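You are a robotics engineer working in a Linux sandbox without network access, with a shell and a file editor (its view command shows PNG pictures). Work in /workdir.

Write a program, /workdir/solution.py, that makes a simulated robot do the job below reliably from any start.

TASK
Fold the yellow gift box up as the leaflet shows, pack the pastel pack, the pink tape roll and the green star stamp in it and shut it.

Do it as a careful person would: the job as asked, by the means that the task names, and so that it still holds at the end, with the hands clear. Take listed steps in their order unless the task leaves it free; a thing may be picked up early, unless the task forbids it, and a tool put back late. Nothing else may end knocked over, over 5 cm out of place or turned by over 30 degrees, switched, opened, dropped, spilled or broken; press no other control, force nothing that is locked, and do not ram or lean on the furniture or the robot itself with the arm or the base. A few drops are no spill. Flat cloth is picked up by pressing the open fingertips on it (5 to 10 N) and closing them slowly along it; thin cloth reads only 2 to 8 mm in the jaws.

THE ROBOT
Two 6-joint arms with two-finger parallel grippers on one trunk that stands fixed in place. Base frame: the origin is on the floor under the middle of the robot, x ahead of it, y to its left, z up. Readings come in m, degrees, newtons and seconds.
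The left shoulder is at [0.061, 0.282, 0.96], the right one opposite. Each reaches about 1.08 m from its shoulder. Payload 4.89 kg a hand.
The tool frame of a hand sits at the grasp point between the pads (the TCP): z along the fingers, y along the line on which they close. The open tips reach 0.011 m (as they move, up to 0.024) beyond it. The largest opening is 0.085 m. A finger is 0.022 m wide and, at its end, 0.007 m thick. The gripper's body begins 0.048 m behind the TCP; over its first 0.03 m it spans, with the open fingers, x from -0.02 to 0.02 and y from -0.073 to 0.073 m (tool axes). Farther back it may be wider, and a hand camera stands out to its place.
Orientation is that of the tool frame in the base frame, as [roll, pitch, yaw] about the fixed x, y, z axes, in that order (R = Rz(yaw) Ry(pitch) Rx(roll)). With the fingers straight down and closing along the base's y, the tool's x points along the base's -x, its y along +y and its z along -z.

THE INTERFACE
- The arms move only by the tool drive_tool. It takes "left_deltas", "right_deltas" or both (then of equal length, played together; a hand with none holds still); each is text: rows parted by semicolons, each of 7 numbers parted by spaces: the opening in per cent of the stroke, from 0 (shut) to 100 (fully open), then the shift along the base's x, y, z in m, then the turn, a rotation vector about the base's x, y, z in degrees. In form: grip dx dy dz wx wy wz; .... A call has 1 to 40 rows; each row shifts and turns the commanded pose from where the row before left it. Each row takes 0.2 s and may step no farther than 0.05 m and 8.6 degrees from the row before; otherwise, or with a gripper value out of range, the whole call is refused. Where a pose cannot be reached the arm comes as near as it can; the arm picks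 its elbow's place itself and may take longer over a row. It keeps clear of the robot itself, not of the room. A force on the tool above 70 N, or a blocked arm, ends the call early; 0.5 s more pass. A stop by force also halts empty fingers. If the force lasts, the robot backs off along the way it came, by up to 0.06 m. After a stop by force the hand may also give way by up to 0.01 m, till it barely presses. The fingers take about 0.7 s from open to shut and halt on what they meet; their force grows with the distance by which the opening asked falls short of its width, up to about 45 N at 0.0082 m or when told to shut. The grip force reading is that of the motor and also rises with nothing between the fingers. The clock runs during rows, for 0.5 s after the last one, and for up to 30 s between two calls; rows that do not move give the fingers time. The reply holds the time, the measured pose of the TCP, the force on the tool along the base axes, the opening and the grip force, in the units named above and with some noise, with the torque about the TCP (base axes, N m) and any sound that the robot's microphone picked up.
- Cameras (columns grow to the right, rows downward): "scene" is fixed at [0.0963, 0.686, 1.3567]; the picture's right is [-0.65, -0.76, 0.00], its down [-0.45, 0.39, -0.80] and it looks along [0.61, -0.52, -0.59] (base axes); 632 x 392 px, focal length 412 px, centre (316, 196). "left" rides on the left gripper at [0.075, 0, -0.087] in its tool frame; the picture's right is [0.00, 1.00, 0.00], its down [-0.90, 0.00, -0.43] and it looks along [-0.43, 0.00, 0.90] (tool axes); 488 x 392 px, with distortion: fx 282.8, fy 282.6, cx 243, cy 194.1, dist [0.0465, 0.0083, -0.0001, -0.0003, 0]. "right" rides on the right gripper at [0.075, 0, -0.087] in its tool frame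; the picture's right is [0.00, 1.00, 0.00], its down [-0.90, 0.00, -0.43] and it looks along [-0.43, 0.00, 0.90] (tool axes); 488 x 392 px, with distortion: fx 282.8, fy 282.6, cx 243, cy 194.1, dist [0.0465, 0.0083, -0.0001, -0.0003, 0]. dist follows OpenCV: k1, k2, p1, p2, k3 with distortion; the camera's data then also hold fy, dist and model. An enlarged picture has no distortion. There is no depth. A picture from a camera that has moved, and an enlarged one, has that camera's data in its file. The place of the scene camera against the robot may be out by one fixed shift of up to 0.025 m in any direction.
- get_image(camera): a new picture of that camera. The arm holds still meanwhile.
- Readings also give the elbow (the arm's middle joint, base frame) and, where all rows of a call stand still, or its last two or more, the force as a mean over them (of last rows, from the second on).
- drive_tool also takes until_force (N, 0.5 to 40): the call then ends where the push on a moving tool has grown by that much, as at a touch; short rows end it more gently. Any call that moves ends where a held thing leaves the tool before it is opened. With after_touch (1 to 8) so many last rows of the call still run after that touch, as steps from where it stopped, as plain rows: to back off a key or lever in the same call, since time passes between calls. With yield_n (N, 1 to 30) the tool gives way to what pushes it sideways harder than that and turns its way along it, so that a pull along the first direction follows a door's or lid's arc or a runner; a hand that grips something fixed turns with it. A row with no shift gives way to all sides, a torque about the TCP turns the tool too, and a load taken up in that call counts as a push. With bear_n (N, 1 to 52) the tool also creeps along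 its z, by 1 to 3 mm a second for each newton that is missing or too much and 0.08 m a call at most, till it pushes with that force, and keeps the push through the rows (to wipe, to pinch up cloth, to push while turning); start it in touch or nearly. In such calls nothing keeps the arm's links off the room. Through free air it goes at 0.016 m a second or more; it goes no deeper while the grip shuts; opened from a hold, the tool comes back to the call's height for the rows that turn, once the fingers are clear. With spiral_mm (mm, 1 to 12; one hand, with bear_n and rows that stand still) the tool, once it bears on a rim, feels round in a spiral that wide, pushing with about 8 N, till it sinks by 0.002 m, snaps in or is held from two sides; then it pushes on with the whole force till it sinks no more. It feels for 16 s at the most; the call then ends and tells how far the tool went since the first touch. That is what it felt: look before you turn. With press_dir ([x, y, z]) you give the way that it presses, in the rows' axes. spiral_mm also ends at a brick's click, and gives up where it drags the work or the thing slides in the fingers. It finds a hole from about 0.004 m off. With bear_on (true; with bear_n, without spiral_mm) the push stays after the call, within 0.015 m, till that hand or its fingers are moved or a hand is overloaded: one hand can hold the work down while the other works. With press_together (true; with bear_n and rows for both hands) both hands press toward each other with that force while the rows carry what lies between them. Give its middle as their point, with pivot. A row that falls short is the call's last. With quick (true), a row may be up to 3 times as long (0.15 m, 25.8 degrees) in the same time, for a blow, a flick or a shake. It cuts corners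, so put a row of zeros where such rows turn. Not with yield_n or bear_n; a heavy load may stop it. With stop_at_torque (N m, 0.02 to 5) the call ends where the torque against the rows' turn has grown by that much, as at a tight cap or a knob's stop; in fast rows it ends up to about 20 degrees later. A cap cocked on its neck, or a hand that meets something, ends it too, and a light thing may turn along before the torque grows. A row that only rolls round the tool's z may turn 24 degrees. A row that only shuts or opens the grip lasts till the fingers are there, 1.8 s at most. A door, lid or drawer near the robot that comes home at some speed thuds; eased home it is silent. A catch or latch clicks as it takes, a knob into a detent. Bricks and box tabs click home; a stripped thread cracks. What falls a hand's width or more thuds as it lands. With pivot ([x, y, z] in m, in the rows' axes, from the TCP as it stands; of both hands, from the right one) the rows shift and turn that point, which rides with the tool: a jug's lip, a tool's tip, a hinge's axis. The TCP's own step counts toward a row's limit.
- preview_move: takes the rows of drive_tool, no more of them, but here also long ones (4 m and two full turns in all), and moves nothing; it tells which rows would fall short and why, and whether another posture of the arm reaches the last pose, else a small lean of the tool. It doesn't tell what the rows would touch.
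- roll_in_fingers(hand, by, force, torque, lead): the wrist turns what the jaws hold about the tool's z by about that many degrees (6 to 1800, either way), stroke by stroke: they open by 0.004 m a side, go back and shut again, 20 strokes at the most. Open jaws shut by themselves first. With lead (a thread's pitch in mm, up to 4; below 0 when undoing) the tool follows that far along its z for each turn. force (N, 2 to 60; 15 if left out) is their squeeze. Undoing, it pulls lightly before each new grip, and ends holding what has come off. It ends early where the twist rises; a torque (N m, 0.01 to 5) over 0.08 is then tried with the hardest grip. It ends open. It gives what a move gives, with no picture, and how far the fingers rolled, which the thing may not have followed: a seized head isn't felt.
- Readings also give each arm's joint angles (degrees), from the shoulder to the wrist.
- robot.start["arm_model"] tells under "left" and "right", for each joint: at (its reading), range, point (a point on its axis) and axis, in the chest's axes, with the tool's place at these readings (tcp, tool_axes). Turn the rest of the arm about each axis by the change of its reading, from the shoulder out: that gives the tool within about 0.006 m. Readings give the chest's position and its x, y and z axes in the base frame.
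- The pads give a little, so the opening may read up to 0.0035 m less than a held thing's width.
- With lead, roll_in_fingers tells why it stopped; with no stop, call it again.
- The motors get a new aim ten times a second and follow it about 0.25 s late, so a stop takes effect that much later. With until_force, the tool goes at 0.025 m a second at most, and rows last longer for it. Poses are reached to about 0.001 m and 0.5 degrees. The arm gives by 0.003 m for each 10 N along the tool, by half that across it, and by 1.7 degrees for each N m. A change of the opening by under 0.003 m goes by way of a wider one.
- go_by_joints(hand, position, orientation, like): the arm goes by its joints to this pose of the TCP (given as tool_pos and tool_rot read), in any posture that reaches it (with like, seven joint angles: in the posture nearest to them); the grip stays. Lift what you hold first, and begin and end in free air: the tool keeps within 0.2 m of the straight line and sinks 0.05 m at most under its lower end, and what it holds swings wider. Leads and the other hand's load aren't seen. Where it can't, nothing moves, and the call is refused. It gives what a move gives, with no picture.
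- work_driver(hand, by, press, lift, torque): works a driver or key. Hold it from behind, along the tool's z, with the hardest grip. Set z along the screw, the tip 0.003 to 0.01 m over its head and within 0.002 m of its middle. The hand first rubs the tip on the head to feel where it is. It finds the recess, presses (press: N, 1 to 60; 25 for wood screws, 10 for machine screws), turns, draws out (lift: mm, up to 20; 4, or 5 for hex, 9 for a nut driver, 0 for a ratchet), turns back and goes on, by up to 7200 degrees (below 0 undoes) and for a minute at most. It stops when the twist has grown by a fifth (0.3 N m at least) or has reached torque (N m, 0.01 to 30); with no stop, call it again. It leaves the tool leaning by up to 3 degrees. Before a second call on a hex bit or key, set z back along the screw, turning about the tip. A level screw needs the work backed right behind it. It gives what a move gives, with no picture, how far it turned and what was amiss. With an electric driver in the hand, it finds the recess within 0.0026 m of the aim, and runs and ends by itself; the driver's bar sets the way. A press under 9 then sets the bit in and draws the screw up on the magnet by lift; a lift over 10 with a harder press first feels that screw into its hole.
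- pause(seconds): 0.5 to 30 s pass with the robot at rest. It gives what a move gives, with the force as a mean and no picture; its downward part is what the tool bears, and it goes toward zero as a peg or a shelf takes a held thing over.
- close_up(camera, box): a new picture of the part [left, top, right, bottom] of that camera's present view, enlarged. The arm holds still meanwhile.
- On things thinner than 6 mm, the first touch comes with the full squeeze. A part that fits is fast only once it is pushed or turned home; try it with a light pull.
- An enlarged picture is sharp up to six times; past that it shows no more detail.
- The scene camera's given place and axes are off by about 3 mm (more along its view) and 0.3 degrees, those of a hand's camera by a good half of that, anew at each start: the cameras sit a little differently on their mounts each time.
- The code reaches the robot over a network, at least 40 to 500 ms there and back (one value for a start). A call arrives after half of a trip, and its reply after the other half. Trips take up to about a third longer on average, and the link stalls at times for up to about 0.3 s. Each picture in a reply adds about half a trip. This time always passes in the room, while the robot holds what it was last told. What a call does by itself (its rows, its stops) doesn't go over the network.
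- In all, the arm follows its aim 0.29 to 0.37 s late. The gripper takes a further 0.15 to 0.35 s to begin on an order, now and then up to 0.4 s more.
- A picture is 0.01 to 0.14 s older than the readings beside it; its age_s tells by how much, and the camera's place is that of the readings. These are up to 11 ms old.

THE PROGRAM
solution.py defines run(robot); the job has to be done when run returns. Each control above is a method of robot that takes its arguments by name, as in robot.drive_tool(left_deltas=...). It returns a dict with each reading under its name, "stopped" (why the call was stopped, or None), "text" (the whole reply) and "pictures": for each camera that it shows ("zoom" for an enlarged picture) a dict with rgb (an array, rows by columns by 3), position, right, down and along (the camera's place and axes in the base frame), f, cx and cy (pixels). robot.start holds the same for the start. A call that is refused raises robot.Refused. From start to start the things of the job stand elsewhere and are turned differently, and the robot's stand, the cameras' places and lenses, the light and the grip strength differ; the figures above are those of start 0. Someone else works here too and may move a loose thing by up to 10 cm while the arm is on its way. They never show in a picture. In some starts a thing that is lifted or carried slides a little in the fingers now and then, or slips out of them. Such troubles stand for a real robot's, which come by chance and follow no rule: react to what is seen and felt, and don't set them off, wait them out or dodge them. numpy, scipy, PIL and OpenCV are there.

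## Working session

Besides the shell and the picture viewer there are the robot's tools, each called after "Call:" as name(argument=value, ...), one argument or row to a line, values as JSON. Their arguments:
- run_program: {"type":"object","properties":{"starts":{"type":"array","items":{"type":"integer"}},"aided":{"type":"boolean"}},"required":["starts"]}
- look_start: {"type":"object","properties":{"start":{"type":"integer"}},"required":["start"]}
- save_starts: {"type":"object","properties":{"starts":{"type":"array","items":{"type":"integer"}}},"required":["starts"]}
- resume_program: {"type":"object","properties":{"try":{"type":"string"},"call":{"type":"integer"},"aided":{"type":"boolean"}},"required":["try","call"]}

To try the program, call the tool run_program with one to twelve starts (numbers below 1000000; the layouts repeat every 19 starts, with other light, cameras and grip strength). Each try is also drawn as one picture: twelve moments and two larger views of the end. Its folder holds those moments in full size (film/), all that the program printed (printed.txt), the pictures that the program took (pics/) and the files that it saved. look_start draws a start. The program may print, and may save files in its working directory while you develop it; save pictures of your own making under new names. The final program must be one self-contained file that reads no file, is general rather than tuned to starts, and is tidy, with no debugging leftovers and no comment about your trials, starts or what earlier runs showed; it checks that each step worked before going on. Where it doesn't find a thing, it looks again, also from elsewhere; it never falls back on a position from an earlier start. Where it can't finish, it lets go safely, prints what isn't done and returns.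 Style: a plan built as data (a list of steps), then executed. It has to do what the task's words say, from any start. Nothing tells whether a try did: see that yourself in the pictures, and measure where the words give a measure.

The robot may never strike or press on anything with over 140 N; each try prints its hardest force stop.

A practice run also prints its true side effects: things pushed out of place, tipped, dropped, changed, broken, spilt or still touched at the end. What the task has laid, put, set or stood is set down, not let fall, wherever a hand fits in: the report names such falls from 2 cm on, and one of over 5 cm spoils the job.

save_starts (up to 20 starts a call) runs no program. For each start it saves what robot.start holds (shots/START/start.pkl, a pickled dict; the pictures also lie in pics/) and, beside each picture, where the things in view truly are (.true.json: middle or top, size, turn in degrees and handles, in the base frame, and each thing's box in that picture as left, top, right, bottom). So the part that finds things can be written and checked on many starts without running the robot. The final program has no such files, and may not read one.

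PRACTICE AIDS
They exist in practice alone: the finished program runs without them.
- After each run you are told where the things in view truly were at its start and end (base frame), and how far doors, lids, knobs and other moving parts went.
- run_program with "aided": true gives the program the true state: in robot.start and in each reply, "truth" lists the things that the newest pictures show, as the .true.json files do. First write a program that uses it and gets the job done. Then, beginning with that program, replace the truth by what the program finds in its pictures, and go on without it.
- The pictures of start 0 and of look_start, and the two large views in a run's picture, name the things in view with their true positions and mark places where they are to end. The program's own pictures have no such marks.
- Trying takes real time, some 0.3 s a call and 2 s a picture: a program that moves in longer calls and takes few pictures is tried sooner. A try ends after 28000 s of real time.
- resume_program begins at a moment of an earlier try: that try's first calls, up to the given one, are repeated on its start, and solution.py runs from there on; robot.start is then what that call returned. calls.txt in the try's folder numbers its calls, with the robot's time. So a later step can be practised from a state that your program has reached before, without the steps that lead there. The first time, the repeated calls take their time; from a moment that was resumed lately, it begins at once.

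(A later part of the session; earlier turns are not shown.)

```bash
cd /workdir; ls; wc -l src/*; cat src/a_core.py
```

```text
__pycache__
b.py
bak
dev.py
dry.py
ex
it.py
iv.py
kin.py
last.sh
lib.py
lk.py
mk.sh
mont.py
pics
rect.py
runs
shots
solution.py
src
start0
tmp
vt.py
  178 src/a_core.py
  284 src/b_vision.py
  139 src/c_job.py
  314 src/d_fold.py
  158 src/e_pack.py
   69 src/f_plan.py
 1142 total
"""Fold a roll-end gift box from its flat blank, pack three things in it and shut it.

Lengths are in mm and angles in degrees, except at the robot's interface.
The box frame lies on the table under the middle of the base panel: u runs
across the box (away from the robot), v from the front wall to the lid, z up.
"""
import re
from collections import Counter, namedtuple
from contextlib import suppress
from itertools import product

import cv2
import numpy as np
from scipy.spatial.transform import Rotation

HANDS = ("left", "right")


class Trouble(Exception):
    """A step did not have the effect that it should have."""


def require(condition, trouble):
    if not condition:
        raise Trouble(trouble)


# ---------------------------------------------------------------- geometry

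def vec(*parts):
    return np.array(parts, float)


U, V, UP = vec(1, 0, 0), vec(0, 1, 0), vec(0, 0, 1)


def unit(a):
    return np.asarray(a, float) / np.linalg.norm(a)


def sin(deg):
    return np.sin(np.radians(deg))


def cos(deg):
    return np.cos(np.radians(deg))


def turn(axis, deg):
    return Rotation.from_rotvec(unit(axis) * np.radians(deg)).as_matrix()


def rotvec(matrix):
    return np.degrees(Rotation.from_matrix(matrix).as_rotvec())


def aim(fingers, camera_side):
    """Tool axes with z along `fingers` and x as near to `camera_side` as can be."""
    z = unit(fingers)
    x = unit(camera_side - z * (camera_side @ z))
    return np.column_stack([x, np.cross(z, x), z])


def leaning(toward, deg):
    """Direction of the fingers when the wrist leans by `deg` toward a level direction."""
    return -UP * cos(deg) - unit(toward) * sin(deg)


def sweep(start, end, step):
    """Values from just after `start` up to `end`, at most `step` apart."""
    return np.linspace(start, end, max(1, int(np.ceil(abs(end - start) / step))) + 1)[1:]


# ---------------------------------------------------------------- the hands

STROKE = 85.0
PAD_HALF_WIDTH, PAD_THICK, FINGER_THICK = 11.0, 6.5, 13.0

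# A pose of the TCP, the opening there (None: as it is) and the longest row on the way to it.
Way = namedtuple("Way", "pos rot gap step", defaults=(None, 45.0))


def tip_depth(gap):
    """How far the fingertips reach beyond the TCP at this opening."""
    return 24 + 57 * (np.sqrt(1 - (gap / 114 - 0.103) ** 2) - 0.9947)


class Frame:
    """A level frame on the table."""

    def __init__(self, origin, yaw):
        self.origin, self.yaw = np.array(origin, float), float(yaw)
        self.axes = turn(UP, yaw)

    def to_base(self, point):
        return self.origin + np.asarray(point, float) @ self.axes.T

    def from_base(self, point):
        return (point - self.origin) @ self.axes

    def way(self, point, rot, gap=0.0, spot=(0, 0), step=45.0):
        """The waypoint that puts a spot (tool x, y) of the fingertips' end on a point of this frame."""
        rot = self.axes @ rot
        return Way(self.to_base(point) - rot @ vec(*spot, tip_depth(gap)), rot, gap, step)


class Arms:
    """Turns waypoints into the rows of drive_tool and keeps track of the commanded poses."""

    def __init__(self, robot):
        self.robot, self.reading, self.clicks = robot, robot.start, 0
        self.command = {hand: Way(*self.pose(hand), self.opening(hand)) for hand in HANDS}

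    def pose(self, hand):
        return (1000 * vec(*self.reading[hand + "_tool_pos"]),
                Rotation.from_euler("xyz", self.reading[hand + "_tool_rot"], degrees=True).as_matrix())

    def opening(self, hand):
        return float(np.clip(1000 * self.reading[hand + "_gripper_width"], 0, STROKE))

    def force(self, hand):
        return vec(*self.reading[hand + "_contact_force"])

    def tip(self, hand, spot=(0, 0)):
        pos, rot = self.pose(hand)
        return pos + rot @ vec(*spot, tip_depth(self.opening(hand)))

    def shifted(self, hand, by=(0, 0, 0), gap=None, step=45.0):
        """The commanded pose, shifted along the base's axes."""
        return Way(self.command[hand].pos + by, self.command[hand].rot, gap, step)

    def _poses(self, hand, ways):
        last, poses, pace = self.command[hand], [], 0
        for way in ways:
            gap = last.gap if way.gap is None else way.gap
            shift, twist = way.pos - last.pos, rotvec(way.rot @ last.rot.T)
            roll = np.linalg.norm(np.cross(twist, last.rot[:, 2])) < 1e-3 and np.linalg.norm(shift) < 1e-3
            count = max(1, int(np.ceil(max(np.linalg.norm(shift) / way.step,
                                           np.linalg.norm(twist) / (22 if roll else 8.3)))))
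            if pace > 14 and way.step < 12:  # The arm lags, so it has to catch up before a gentle move.
                poses += [last] * 3
            pace = np.linalg.norm(shift) / count
            for part in np.arange(1, count + 1) / count:
                rot = Rotation.from_rotvec(np.radians(twist * part)).as_matrix() @ last.rot
                poses.append(Way(last.pos + shift * part, rot, gap))
            last = poses[-1]
        return poses

    def _rows(self, hand, poses):
        chain = [self.command[hand], *poses]
        self.command[hand] = chain[-1]
        return "; ".join("%.1f %.5f %.5f %.5f %.3f %.3f %.3f"
                         % (100 * b.gap / STROKE, *(b.pos - a.pos) / 1000, *rotvec(b.rot @ a.rot.T))
                         for a, b in zip(chain, chain[1:]))

    def move(self, ways, carrying=False, **options):
        """Play the waypoints of one or both hands; tells whether a touch or a lost load ended the move."""
        poses = {hand: self._poses(hand, hand_ways) for hand, hand_ways in ways.items() if hand_ways}
        if not poses:
            return False
        done = min(40, max(map(len, poses.values())))
        rows = {hand + "_deltas": self._rows(hand, (path + path[-1:] * done)[:done]) for hand, path in poses.items()}
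        self.reading = self.robot.drive_tool(**rows, **options)
        text, stopped = self.reading["text"], self.reading["stopped"]
        self.clicks += "".join(re.findall(r"heard:.*", text)).count("click")
        if stopped or "out of reach" in text:
            # A stop makes the measured poses the commanded ones, so a hand that held the box has to press again.
            meant, self.command = self.command, {hand: Way(*self.pose(hand), self.command[hand].gap) for hand in HANDS}
            require(stopped, "a hand fell short of its pose")
            lost = "left the tool" in stopped
            require(lost or "until_force" in options, stopped)
            self.move({hand: [meant[hand]._replace(step=6)] * 2 for hand in HANDS if hand not in poses
                       and np.linalg.norm(meant[hand].pos - self.command[hand].pos) > 2})
            if carrying or not lost:
                return True
            row = re.search(r"row (\d+)", text)
            done = max(1, int(row.group(1)) - 1) if row else done
        return self.move({hand: path[done:] for hand, path in poses.items()}, carrying, **options)
```

```bash
cd /workdir; cat src/b_vision.py
```

```text
# ---------------------------------------------------------------- the blank

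CARD = 2.7
AXIS = CARD / 2

# A panel turns about the line through `hinge` that is square to `out`; its outline is that of the flat blank.
Panel = namedtuple("Panel", "parent hinge out outline")


def blank_panels():
    def band(start, end, half_start, half_end):
        return [(-half_start, start), (half_start, start), (half_end, end), (-half_end, end)]

    panels = {"base": Panel(None, (0, 0), V, band(-96.5, 96.5, 101.5, 101.5)),
              "front wall": Panel("base", (0, -96.5), -V, band(-96.5, -147.5, 102, 102)),
              "wall top": Panel("front wall", (0, -147.5), -V, band(-147.5, -154.5, 100, 100)),
              "inner wall": Panel("wall top", (0, -154.5), -V, band(-154.5, -204.3, 98.5, 96)),
              "back wall": Panel("base", (0, 96.5), V, band(96.5, 147.5, 102, 102)),
              "lid": Panel("back wall", (0, 147.5), V, band(147.5, 330.2, 97, 97)),
              "tuck flap": Panel("lid", (0, 330.2), V, band(330.2, 373, 92, 81))}
    ear = np.array([(105, 93.5), (150, 93.5), (150, 132), (141, 152), (105, 152)])
    wing = np.array([(97, 152), (116, 164), (131, 182), (139.5, 201), (139.5, 307), (97, 323)])
    for name, side in (("near", -1), ("far", 1)):
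        panels[name + " side"] = Panel("base", (101.5 * side, 0), U * side,
                                       [(u * side, v) for v, u in band(101.5, 152, 93.5, 93.5)])
        panels[name + " wing"] = Panel("lid", (97 * side, 0), U * side, wing * (side, 1))
        for which, end in (("front", -1), ("back", 1)):
            panels[f"{name} {which} ear"] = Panel(name + " side", (0, 93.5 * end), V * end, ear * (side, end))
    return panels


PANELS = blank_panels()


def folded(angles):
    """The corners of both faces of each panel in the box frame, with the creases at these angles."""
    placed, corners = {None: (np.eye(3), np.zeros(3))}, {}
    for name, panel in PANELS.items():
        rot, shift = placed[panel.parent]
        hinge, fold = vec(*panel.hinge, AXIS), turn(np.cross(panel.out, UP), angles.get(name, 0))
        rot, shift = placed[name] = rot @ fold, shift + rot @ (hinge - fold @ hinge)
        corners[name] = np.array([(u, v, z) for z in (0, CARD) for u, v in panel.outline]) @ rot.T + shift
    return corners


# ---------------------------------------------------------------- pictures

class Picture:
    """A camera's picture without its distortion. `mount` corrects the camera's place (mm) and aim (degrees)."""

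    def __init__(self, data, mount=np.zeros(6)):
        self.rgb, self.f, self.centre = data["rgb"], data["f"], vec(data["cx"], data["cy"])
        if data.get("dist") is not None:
            lens = lambda fy: np.array([(self.f, 0, data["cx"]), (0, fy, data["cy"]), (0, 0, 1)])
            self.rgb = cv2.undistort(self.rgb, lens(data["fy"]), vec(*data["dist"]), None, lens(self.f))
        self.given = 1000 * vec(*data["position"]), np.column_stack([data["right"], data["down"], data["along"]])
        self.remount(mount)
        red, green, blue = cv2.GaussianBlur(self.rgb.astype(np.float32) + 1, (0, 0), 0.7).transpose(2, 0, 1)
        yellow = np.clip((0.42 - blue / green) / 0.08, -1, 1)
        yellow[(green < 0.6 * red) | (green > 1.05 * red)] = -1
        # 1 on card, -1 on anything else, 0 where the black fingers hide what is there.
        self.card = np.where(np.maximum(red, green) < np.where(yellow > 0, 30, 62), 0, yellow).astype(np.float32)

    def remount(self, mount):
        position, axes = self.given
        self.position = position + axes @ mount[:3]
        self.axes = axes @ Rotation.from_rotvec(np.radians(mount[3:])).as_matrix()

    def project(self, points):
        seen = (points - self.position) @ self.axes
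        return self.centre + self.f * seen[..., :2] / np.maximum(seen[..., 2:], 5)

    def on_level(self, pixels, z):
        """Where the rays through these pixels meet the level at height z."""
        flat = (np.asarray(pixels, float) - self.centre) / self.f
        rays = np.concatenate([flat, np.ones_like(flat[..., :1])], -1) @ self.axes.T
        return self.position + rays * (z - self.position[2]) / rays[..., 2:]

    def near_face(self, frame, panel):
        """Which of a panel's corners belong to the face that the camera sees; the cut edges aren't yellow."""
        count = len(panel) // 2
        return np.arange(count) + count * ((panel[count] - panel[0]) @ (frame.from_base(self.position) - panel[0]) > AXIS * CARD)

    def silhouette(self, frame, corners):
        return paint([self.project(frame.to_base(panel[self.near_face(frame, panel)])) for panel in corners.values()],
                     self.card.shape)


def sample(image, pixels):
    return cv2.remap(image, pixels.astype(np.float32), None, cv2.INTER_LINEAR)


def paint(shapes, size):
    """A mask of the convex hulls of some sets of pixels."""
    mask = np.zeros(size, np.uint8)
    for pixels in shapes:
        cv2.fillConvexPoly(mask, cv2.convexHull(np.round(np.clip(pixels, -9999, 9999) * 8).astype(np.int32)), 1, shift=3)
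    return mask


def search(picture, evidence, parts, near, reach, cell, yaws):
    """Where within `reach` of the frame `near` a thing of convex parts best covers the evidence in a picture.

    Gives the frame, and a score that is 1 when the evidence fills the thing's outline and ends there.
    """
    half = int(max(np.linalg.norm(part[:, :2], axis=1).max() + part[:, 2].max() for part in parts) / cell) + 8
    steps = np.arange(-half - int(reach / cell), half + int(reach / cell) + 1) * cell
    grid = np.stack(np.meshgrid(steps, steps, [0]), -1)[:, :, 0] + near.origin
    seen, eye, best = sample(evidence, picture.project(grid)), picture.position - near.origin, (near, -1)
    for yaw in yaws:
        shadows = [eye[:2] + (part - eye)[:, :2] * eye[2] / np.maximum(eye[2] - part[:, 2:], 0.2 * eye[2])
                   for part in (part @ turn(UP, yaw).T for part in parts)]
        inside = paint([shadow / cell + half for shadow in shadows], (2 * half + 1,) * 2)
        around = cv2.dilate(inside, np.ones((11, 11), np.uint8)) - inside
        pattern = (inside / inside.sum() - around / max(1, around.sum())) / 2
        _, score, _, place = cv2.minMaxLoc(cv2.matchTemplate(seen, pattern.astype(np.float32), cv2.TM_CCORR))
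        if score > best[1]:
            best = Frame(grid[place[1] + half, place[0] + half], yaw), score
    return best


def search_box(picture, angles, near):
    return search(picture, picture.card, list(folded(angles).values()), near, 300, 5, range(-45, 46, 3))[0]


Rim = namedtuple("Rim", "ends part normal pixel matched judged")


def trace_rim(picture, frame, angles, reach):
    """Points on the box's outline, each with the nearest border of the yellow within `reach` pixels."""
    corners = folded(angles)
    ends, parts, first = [], [], 0
    for panel in corners.values():
        face = picture.near_face(frame, panel)
        hull = face[cv2.convexHull(picture.project(frame.to_base(panel[face])).astype(np.float32), returnPoints=False).ravel()]
        for a, b in zip(hull, np.roll(hull, -1)):
            count = int(np.linalg.norm(panel[a] - panel[b]) / 6)
            ends += [(first + a, first + b)] * count
            parts += list((np.arange(count) + 0.5) / count)
        first += len(panel)
    ends, parts = np.array(ends), np.array(parts)[:, None]
    points = frame.to_base(np.vstack(list(corners.values())))
    a, b = points[ends[:, 0]], points[ends[:, 1]]
    pixels = picture.project(a + (b - a) * parts)
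    along = picture.project(a + (b - a) * (parts + 0.001)) - pixels
    normals = along[:, ::-1] * (1, -1) / (np.linalg.norm(along, axis=1, keepdims=True) + 1e-9)
    across = lambda steps: pixels[:, None] + normals[:, None] * np.asarray(steps)[:, None]
    on_rim = ~sample(picture.silhouette(frame, corners), across([2.5, 4, 6])).any(1)
    steps = np.arange(-reach - 3, reach + 4)
    profile = sample(picture.card, across(steps))
    inner, outer = profile[:, 3:-4], profile[:, 4:-3]
    border = (inner > 0) & (outer <= 0) & (profile[:, :-7] > 0.4) & (profile[:, 7:] < -0.4)
    offsets = steps[3:-4] + inner / np.maximum(inner - outer, 1e-6)
    nearest = np.where(border, abs(offsets), np.inf).argmin(1)
    offset = offsets[np.arange(len(pixels)), nearest]
    found = on_rim & border.any(1)
    judged = on_rim & sample(picture.card, across([-4, 4])).all(1)
    return Rim(ends[found], parts[found], normals[found], (pixels + normals * offset[:, None])[found],
               np.sum(found & (abs(offset) < 1.5)), np.sum(judged))


Fit = namedtuple("Fit", "frame angles mount matched share")


def fit_box(pictures, frame, angles, loose=None, mount=None, doubt=(100, 100, 0.01, 30)):
    """Fit the box's outline to the yellow in pictures of one camera.

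    `doubt` is that of the frame's x, y, z and yaw. `loose` names the creases that are fitted too, each with
    its doubt. Given a `mount`, the camera's seat on its hand is fitted as well.
    """
    loose = loose or {}
    doubt = vec(*doubt, *loose.values(), *([] if mount is None else [2, 2, 2, 0.2, 0.2, 0.2]))

    def state(x):
        if mount is not None:
            for picture in pictures:
                picture.remount(mount + x[-6:])
        return (Frame(frame.origin + x[:3], frame.yaw + x[3]),
                {**angles, **{name: angles.get(name, 0) + change for name, change in zip(loose, x[4:])}})

    def misses(x):
        trial, trial_angles = state(x)
        points, found = trial.to_base(np.vstack(list(folded(trial_angles).values()))), []
        for picture, rim in zip(pictures, rims):
            a, b = points[rim.ends[:, 0]], points[rim.ends[:, 1]]
            found.append(np.sum((picture.project(a + (b - a) * rim.part) - rim.pixel) * rim.normal, 1))
        return np.concatenate(found)

    x = np.zeros(len(doubt))
    for reach in (24, 16, 10, 6, 4, 3, 3):
        rims = [trace_rim(picture, *state(x), reach) for picture in pictures]
        miss = misses(x)
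        slope = np.column_stack([(misses(x + 0.01 * step) - miss) / 0.01 for step in np.eye(len(x))])
        change = np.zeros(len(x))
        for _ in range(6):
            weight = 1 / (1 + ((miss + slope @ change) / (reach / 4)) ** 2) / (reach / 2) ** 2
            change = -np.linalg.solve(slope.T * weight @ slope + np.diag(doubt ** -2.0),
                                      slope.T @ (weight * miss) + x / doubt ** 2)
        x = x + change
    matched = sum(rim.matched for rim in rims)
    return Fit(*state(x), None if mount is None else mount + x[-6:], matched,
               matched / max(1, sum(rim.judged for rim in rims)))


def read_creases(picture, frame, angles, names):
    """The angles of some creases that explain the yellow best; of those that do so alike, the nearest to the expected."""
    expected = vec(*(angles[name] for name in names))

    def merit(trial):
        covered = picture.silhouette(frame, folded({**angles, **dict(zip(names, trial))}))
        return np.sum(picture.card * covered) - 4 * np.sum(abs(trial - expected))

    best = expected
    for changes in (range(-96, 49, 4 * len(names) or 4), (-4, 0, 4), (-4, -2, 0, 2, 4), (-1, 0, 1)):
        best = max((best + change for change in product(changes, repeat=len(names))), key=merit)
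    return {**angles, **dict(zip(names, best))}


# ---------------------------------------------------------------- the things to pack

# `shows` tells how much of a thing's outline each colour fills at the least; the first one gives it away.
Thing = namedtuple("Thing", "name size round bevel shows")
PACK = Thing("pastel pack", (90, 50, 16), False, 0, {"white or blue": 0.45, "green or blue": 0.025})
TAPE = Thing("pink tape roll", (44, 44, 16), True, 0, {"pink": 0.35})
STAMP = Thing("green star stamp", (40, 30, 18), False, 2.5, {"green": 0.15})
THINGS = (PACK, TAPE, STAMP)

# How a thing lies: its frame has u along its length, and `size` is its length, width and height as it lies.
Sighting = namedtuple("Sighting", "frame size score")


def colours(picture):
    """Masks of the things' colours, judged against the wood of the table, and of all that is not wood or card."""
    red, green, blue = cv2.GaussianBlur(picture.rgb.astype(np.float32) + 1, (0, 0), 0.7).transpose(2, 0, 1)
    bluish, greenish = blue / green, green / red
    wood = (abs(greenish - 0.78) < 0.14) & (abs(bluish - 0.6) < 0.12) & (green > 50)
    bluish = bluish / (np.median(bluish[wood]) if wood.mean() > 0.03 else 0.62)
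    greenish = greenish / (np.median(greenish[wood]) if wood.mean() > 0.03 else 0.78)
    navy = (blue > 1.25 * red) & (blue > 20)
    lit = (np.maximum(red, green) > 58) | navy | (green > 1.3 * red) & (green > 25)
    masks = {"white or blue": (bluish > 1.22) & (greenish > 1.03),
             "pink": (bluish > 1.4) & (greenish > 0.55) & (greenish < 0.97),
             "green": (bluish < 1.25) & (greenish > 1.35),
             "green or blue": (greenish > 1.4) | navy,
             "any": (bluish > 1.22) | (greenish > 1.25) | (greenish < 0.78)}
    return {name: (mask & lit).astype(np.uint8) for name, mask in masks.items()}, lit


def resting_shapes(thing):
    """Size and corners of a thing for each way in which it can lie, the flat way first."""
    length, width, height = thing.size
    if thing.round:
        ring = np.array([(length / 2 * cos(a), length / 2 * sin(a), z) for a in range(0, 360, 20) for z in (0, height)])
        return [(thing.size, ring), ((length, height, length), ring[:, (0, 2, 1)] + (0, -height / 2, length / 2))]
    cube = np.array([(x, y, z) for x in (-0.5, 0.5) for y in (-0.5, 0.5) for z in (-0.5, 0.5)])
    return [(size, np.vstack([cube * (size - 2 * thing.bevel * cut) for cut in 1 - np.eye(3)]) + UP * size[2] / 2)
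            for size in (thing.size, (length, height, width), (width, height, length))]


def sight(picture, thing, level):
    """The best sighting of a thing that rests at about this level, or None."""
    masks, lit = colours(picture)
    own = masks[next(iter(thing.shows))]
    blobs = [cv2.convexHull(contour)[:, 0] for contour in cv2.findContours(
        cv2.morphologyEx(own, cv2.MORPH_CLOSE, np.ones((5, 5), np.uint8)), cv2.RETR_EXTERNAL, cv2.CHAIN_APPROX_SIMPLE)[0]]
    best = None
    for blob in blobs:
        outline = picture.on_level(blob, level + thing.size[2] / 2)
        area = cv2.contourArea(outline[:, :2].astype(np.float32)) / (thing.size[0] * thing.size[1])
        middle = (outline.min(0) + outline.max(0)) / 2
        if len(blob) < 4 or not 0.15 < area < 3 or not 0 < (middle - picture.position) @ picture.axes[:, 2] < 1200:
            continue
        filled = paint([blob], own.shape) | (own if thing.round else masks["any"])
        evidence = np.where(filled, 1, np.where(lit, -1, 0)).astype(np.float32)
        for rank, (size, corners) in enumerate(resting_shapes(thing)):
            yaws = [0] if thing.round and not rank else range(-90, 90, 5)
            frame, score = search(picture, evidence, [corners], Frame((*middle[:2], level), 0), 24, 1.2, yaws)
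            score -= 0.05 * bool(rank)
            inside = paint([picture.project(frame.to_base(corners))], own.shape) > 0
            if score > (best.score if best else 0.62) and all(masks[colour][inside].mean() > share for colour, share in thing.shows.items()):
                best = Sighting(frame, size, score)
    return best
```

```bash
cd /workdir; cat src/c_job.py src/f_plan.py
```

```text
# ---------------------------------------------------------------- the state of the job, looking and holding

SHOULDERS = {"left": vec(60, 420, 0), "right": vec(60, -420, 0)}
OTHER = {"left": "right", "right": "left"}
UPRIGHT = aim(-UP, -U)
CLEAR = 110
GIVE = vec(0.3, 0.3, 0.48)  # mm that the arm gives for each newton
TIP_CORNERS = [vec(a * x, b * y, -back) for a in (-1, 1) for b in (-1, 1) for x, y, back in (
    (PAD_HALF_WIDTH, PAD_THICK, 0), (PAD_HALF_WIDTH, PAD_THICK, 24), (8, FINGER_THICK, 7), (8, FINGER_THICK, 24))]

# Places of the fingertips over the box from which a hand's camera sees it, each with the camera's side of the hand.
VIEWS = {"left": [((0, 150, 230), V), ((-40, 170, 240), -U), ((0, 190, 240), -V)],
         "right": [((-70, -130, 220), -U), ((-60, -190, 200), -V)]}

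# Where and how shut fingers press the card to the table. `toward` is the way that the wrist leans (None: homeward).
Hold = namedtuple("Hold", "hand point toward lean", defaults=(None, 30))


class Job:
    """What is known of the box and the things, and the moves that many steps share."""

    def __init__(self, robot):
        self.robot, self.arms = robot, Arms(robot)
        self.box, self.first_place = None, None
        self.angles = dict.fromkeys(PANELS, 0.0)
        self.mounts = {hand: np.zeros(6) for hand in HANDS}
        self.holding = {}
        self.things = {}

    def move(self, options=None, **ways):
        for hand in ways:
            self.holding.pop(hand, None)
        return self.arms.move(ways, **(options or {}))

    def rise(self, hand, height=CLEAR):
        """The waypoint straight above the hand with its tips at least this high."""
        command = self.arms.command[hand]
        low = self.box.from_base(command.pos + command.rot[:, 2] * tip_depth(command.gap))[2]
        return self.arms.shifted(hand, UP * max(0, height - low))

    def homeward(self, hand, point):
        """The level direction from a point of the box to this arm's shoulder, in the box frame."""
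        way = self.box.from_base(SHOULDERS[hand]) - vec(*point[:2], 0)
        return unit(vec(*way[:2], 0))

    def felt(self, hand):
        return self.arms.force(hand) @ self.box.axes

    def against(self, point, outside, rot, step=45):
        """The waypoint at which the shut fingers, with their end over `point`, touch a panel's outer face."""
        reach = max(-(rot @ corner) @ outside for corner in TIP_CORNERS)
        return self.box.way(point + outside * (AXIS + reach), rot, step=step)

    def picture(self, hand):
        return Picture(self.robot.get_image(camera=hand)["pictures"][hand], self.mounts[hand])

    def go_to_view(self, hand, point, camera_side):
        way = self.box.way(point, aim(-UP, camera_side))
        if np.linalg.norm(way.pos - self.arms.command[hand].pos) > 15:
            self.move(**{hand: [self.rise(hand, 200 if self.angles["back wall"] else CLEAR), way]})

    def look(self, hand="left", creases=()):
        """Find the box again, and read the angles of some creases."""
        loose = {name: 3 for name, angle in self.angles.items() if angle}
        for view in VIEWS[hand]:
            self.go_to_view(hand, *view)
            picture = self.picture(hand)
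            fit = fit_box([picture], self.box, self.angles, loose)
            if fit.share < 0.85:
                shapes = [self.angles] + [read_creases(picture, self.box, self.angles, creases)] * bool(creases)
                anew = max((fit_box([picture], guess, angles, loose) for angles in shapes
                            for guess in (self.box, search_box(picture, angles, self.box))), key=lambda fit: fit.matched)
                fit = anew if anew.matched > 1.15 * fit.matched else fit
            if fit.share > 0.65 and fit.matched > 70:
                self.box = fit.frame
                read = read_creases(picture, fit.frame, {**fit.angles, **{name: self.angles[name] for name in creases}}, creases)
                self.angles.update({name: read[name] for name in creases})
                return
        raise Trouble("the box is not to be seen")

    def calibrate(self, hand, views, doubt):
        """Find how a camera sits on its hand, from views of the box at rest. `doubt` is that of the box's place."""
        pictures = []
        for view in views:
            self.go_to_view(hand, *view)
            pictures.append(self.picture(hand))
        fit = fit_box(pictures, self.box, self.angles, mount=np.zeros(6), doubt=(doubt, doubt, 0.01, doubt / 3))
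        require(fit.share > 0.7, "the views of the box do not agree")
        self.box, self.mounts[hand] = fit.frame, fit.mount

    def firm(self, hand, force):
        """Make the table push on the holding hand with this force."""
        for _ in range(3):
            missing = force - self.felt(hand)
            if np.linalg.norm(missing) < 5:
                break
            self.arms.move({hand: [self.arms.shifted(hand, self.box.axes @ (-missing * GIVE), step=6)] * 3})

    def hold(self, hold, force, push=0 * U):
        """Have the box held down, braced against a coming push; the other hand's camera sees that it is still in place."""
        hand, other = hold.hand, OTHER[hold.hand]
        while self.holding.get(hand) is not hold:
            self.go_to_view(other, *VIEWS[other][0])
            home = self.homeward(hand, hold.point)
            toward = home if hold.toward is None else unit(hold.toward)
            rot = aim(leaning(toward, hold.lean), np.cross(UP, toward))
            spot, aimed_at = (0, -PAD_THICK * np.sign(rot[2, 1])), self.box
            at = lambda z, step=45, aside=0: aimed_at.way(vec(*hold.point, z) + aside, rot, spot=spot, step=step)
            self.move(**{hand: [self.rise(hand), at(CLEAR)]})
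            self.look(other)
            if apart(self.box, aimed_at) > 12:
                continue
            aside = home * 0.085 * force - push * GIVE
            self.move(**{hand: [at(14), at(0, 5)] + [at(CARD - force * GIVE[2], 6, aside)] * 3})
            require(self.felt(hand)[2] > force / 3, "the holding hand did not meet the card")
            self.holding[hand] = hold
            if self.first_place is None:
                self.box = Frame((*self.box.origin[:2], self.arms.tip(hand, spot)[2]), self.box.yaw)
        self.firm(hand, UP * force + push)

    def let_go(self):
        """Open what pinches, and draw both hands back along their fingers and up."""
        for hand in HANDS:
            pinching = self.arms.opening(hand) > self.arms.command[hand].gap + 1.5
            gap = min(STROKE, self.arms.opening(hand) + 16) if pinching else None
            try:
                self.move(**{hand: [self.arms.shifted(hand, gap=gap)] * 4})
                self.move(**{hand: [self.arms.shifted(hand, -60 * self.arms.command[hand].rot[:, 2], step=15)]})
                if self.box:
                    self.move(**{hand: [self.rise(hand)]})
            except (Trouble, self.robot.Refused) as trouble:
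                print(f"The {hand} hand could not draw back all the way: {trouble}")


def apart(one, other):
    """How far the corners of the base panel lie apart in two frames, at the most."""
    return np.linalg.norm((one.origin - other.origin)[:2]) + 140 * abs(sin(one.yaw - other.yaw))


# ---------------------------------------------------------------- the plan

# `creases` gives the angles that a step should leave, each as (least, expected, most); `camera` checks them.
# After a trouble the work is taken up again `back` steps earlier.
Step = namedtuple("Step", "name action arguments creases camera back", defaults=((), {}, "left", 0))
UP_STRAIGHT, TURNED_IN = (80, 89, 104), (60, 90, 125)
TRIES = 5

PLAN = [
    Step("find the blank", find_blank),
    Step("measure the blank", measure_blank),
    Step("raise the near side", raise_side, (-1,), {"near side": UP_STRAIGHT}),
    Step("draw the box near", draw_near),
    Step("raise the far side", raise_side, (1,), {"far side": UP_STRAIGHT}),
    Step("fold the far back ear in", fold_ear, (1, 1), {"far back ear": TURNED_IN}),
    Step("fold the near back ear in", fold_ear, (-1, 1), {"near back ear": TURNED_IN}),
    Step("fold the far front ear in", fold_ear, (1, -1), {"far front ear": TURNED_IN}),
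    Step("fold the near front ear in", fold_ear, (-1, -1), {"near front ear": TURNED_IN}, "right"),
    Step("raise the front wall", raise_front, (), {"front wall": (35, 50, 100), "wall top": (30, 54, 100)}, "right"),
    Step("roll the inner wall over", roll_inner_wall, (),
         {"front wall": UP_STRAIGHT, "wall top": TURNED_IN, "inner wall": TURNED_IN}, "right", back=1),
    Step("turn the box", turn_box),
    Step("raise the back wall and the lid", raise_back, (), {"back wall": (22, 32, 44), "lid": (-6, 4, 14)}),
    Step("fold the near wing in", fold_wing, (-1,), {"near wing": (88, 94, 115)}),
    Step("fold the far wing in", fold_wing, (1,), {"far wing": (88, 94, 115)}),
    Step("fold the tuck flap in", fold_tuck_flap, (), {"tuck flap": (60, 78, 100)}),
    Step("pack the pastel pack", pack, (PACK, (10, 44))),
    Step("pack the pink tape roll", pack, (TAPE, (-42, -24))),
    Step("pack the green star stamp", pack, (STAMP, (14, -24))),
    Step("shut the lid", shut_lid, (), {"back wall": (80, 88, 100), "lid": (82, 92, 100)}, "right"),
]


def read_outcome(job, step):
    if step.creases:
        job.angles.update({name: expected for name, (_, expected, _) in step.creases.items()})
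        job.look(step.camera, step.creases)


def carry_out(job, step):
    """Do a step and see that it has left its creases as it should; tells whether it has."""
    try:
        step.action(job, *step.arguments)
        read_outcome(job, step)
        for name, (least, _, most) in step.creases.items():
            require(least <= job.angles[name] <= most, f"the {name} stands at {job.angles[name]:.0f} degrees")
        return True
    except (Trouble, job.robot.Refused) as trouble:
        print(f"Trouble in '{step.name}': {trouble}")
    job.let_go()
    with suppress(Trouble, job.robot.Refused):
        read_outcome(job, step)
    return False


def run(robot):
    job, number, troubles = Job(robot), 0, Counter()
    while number < len(PLAN):
        if carry_out(job, PLAN[number]):
            number += 1
            continue
        troubles[number] += 1
        if troubles[number] == TRIES:
            print("Not done:", "; ".join(step.name for step in PLAN[number:]))
            return
        number -= PLAN[number].back
    print("The box is folded, packed and shut.")
```

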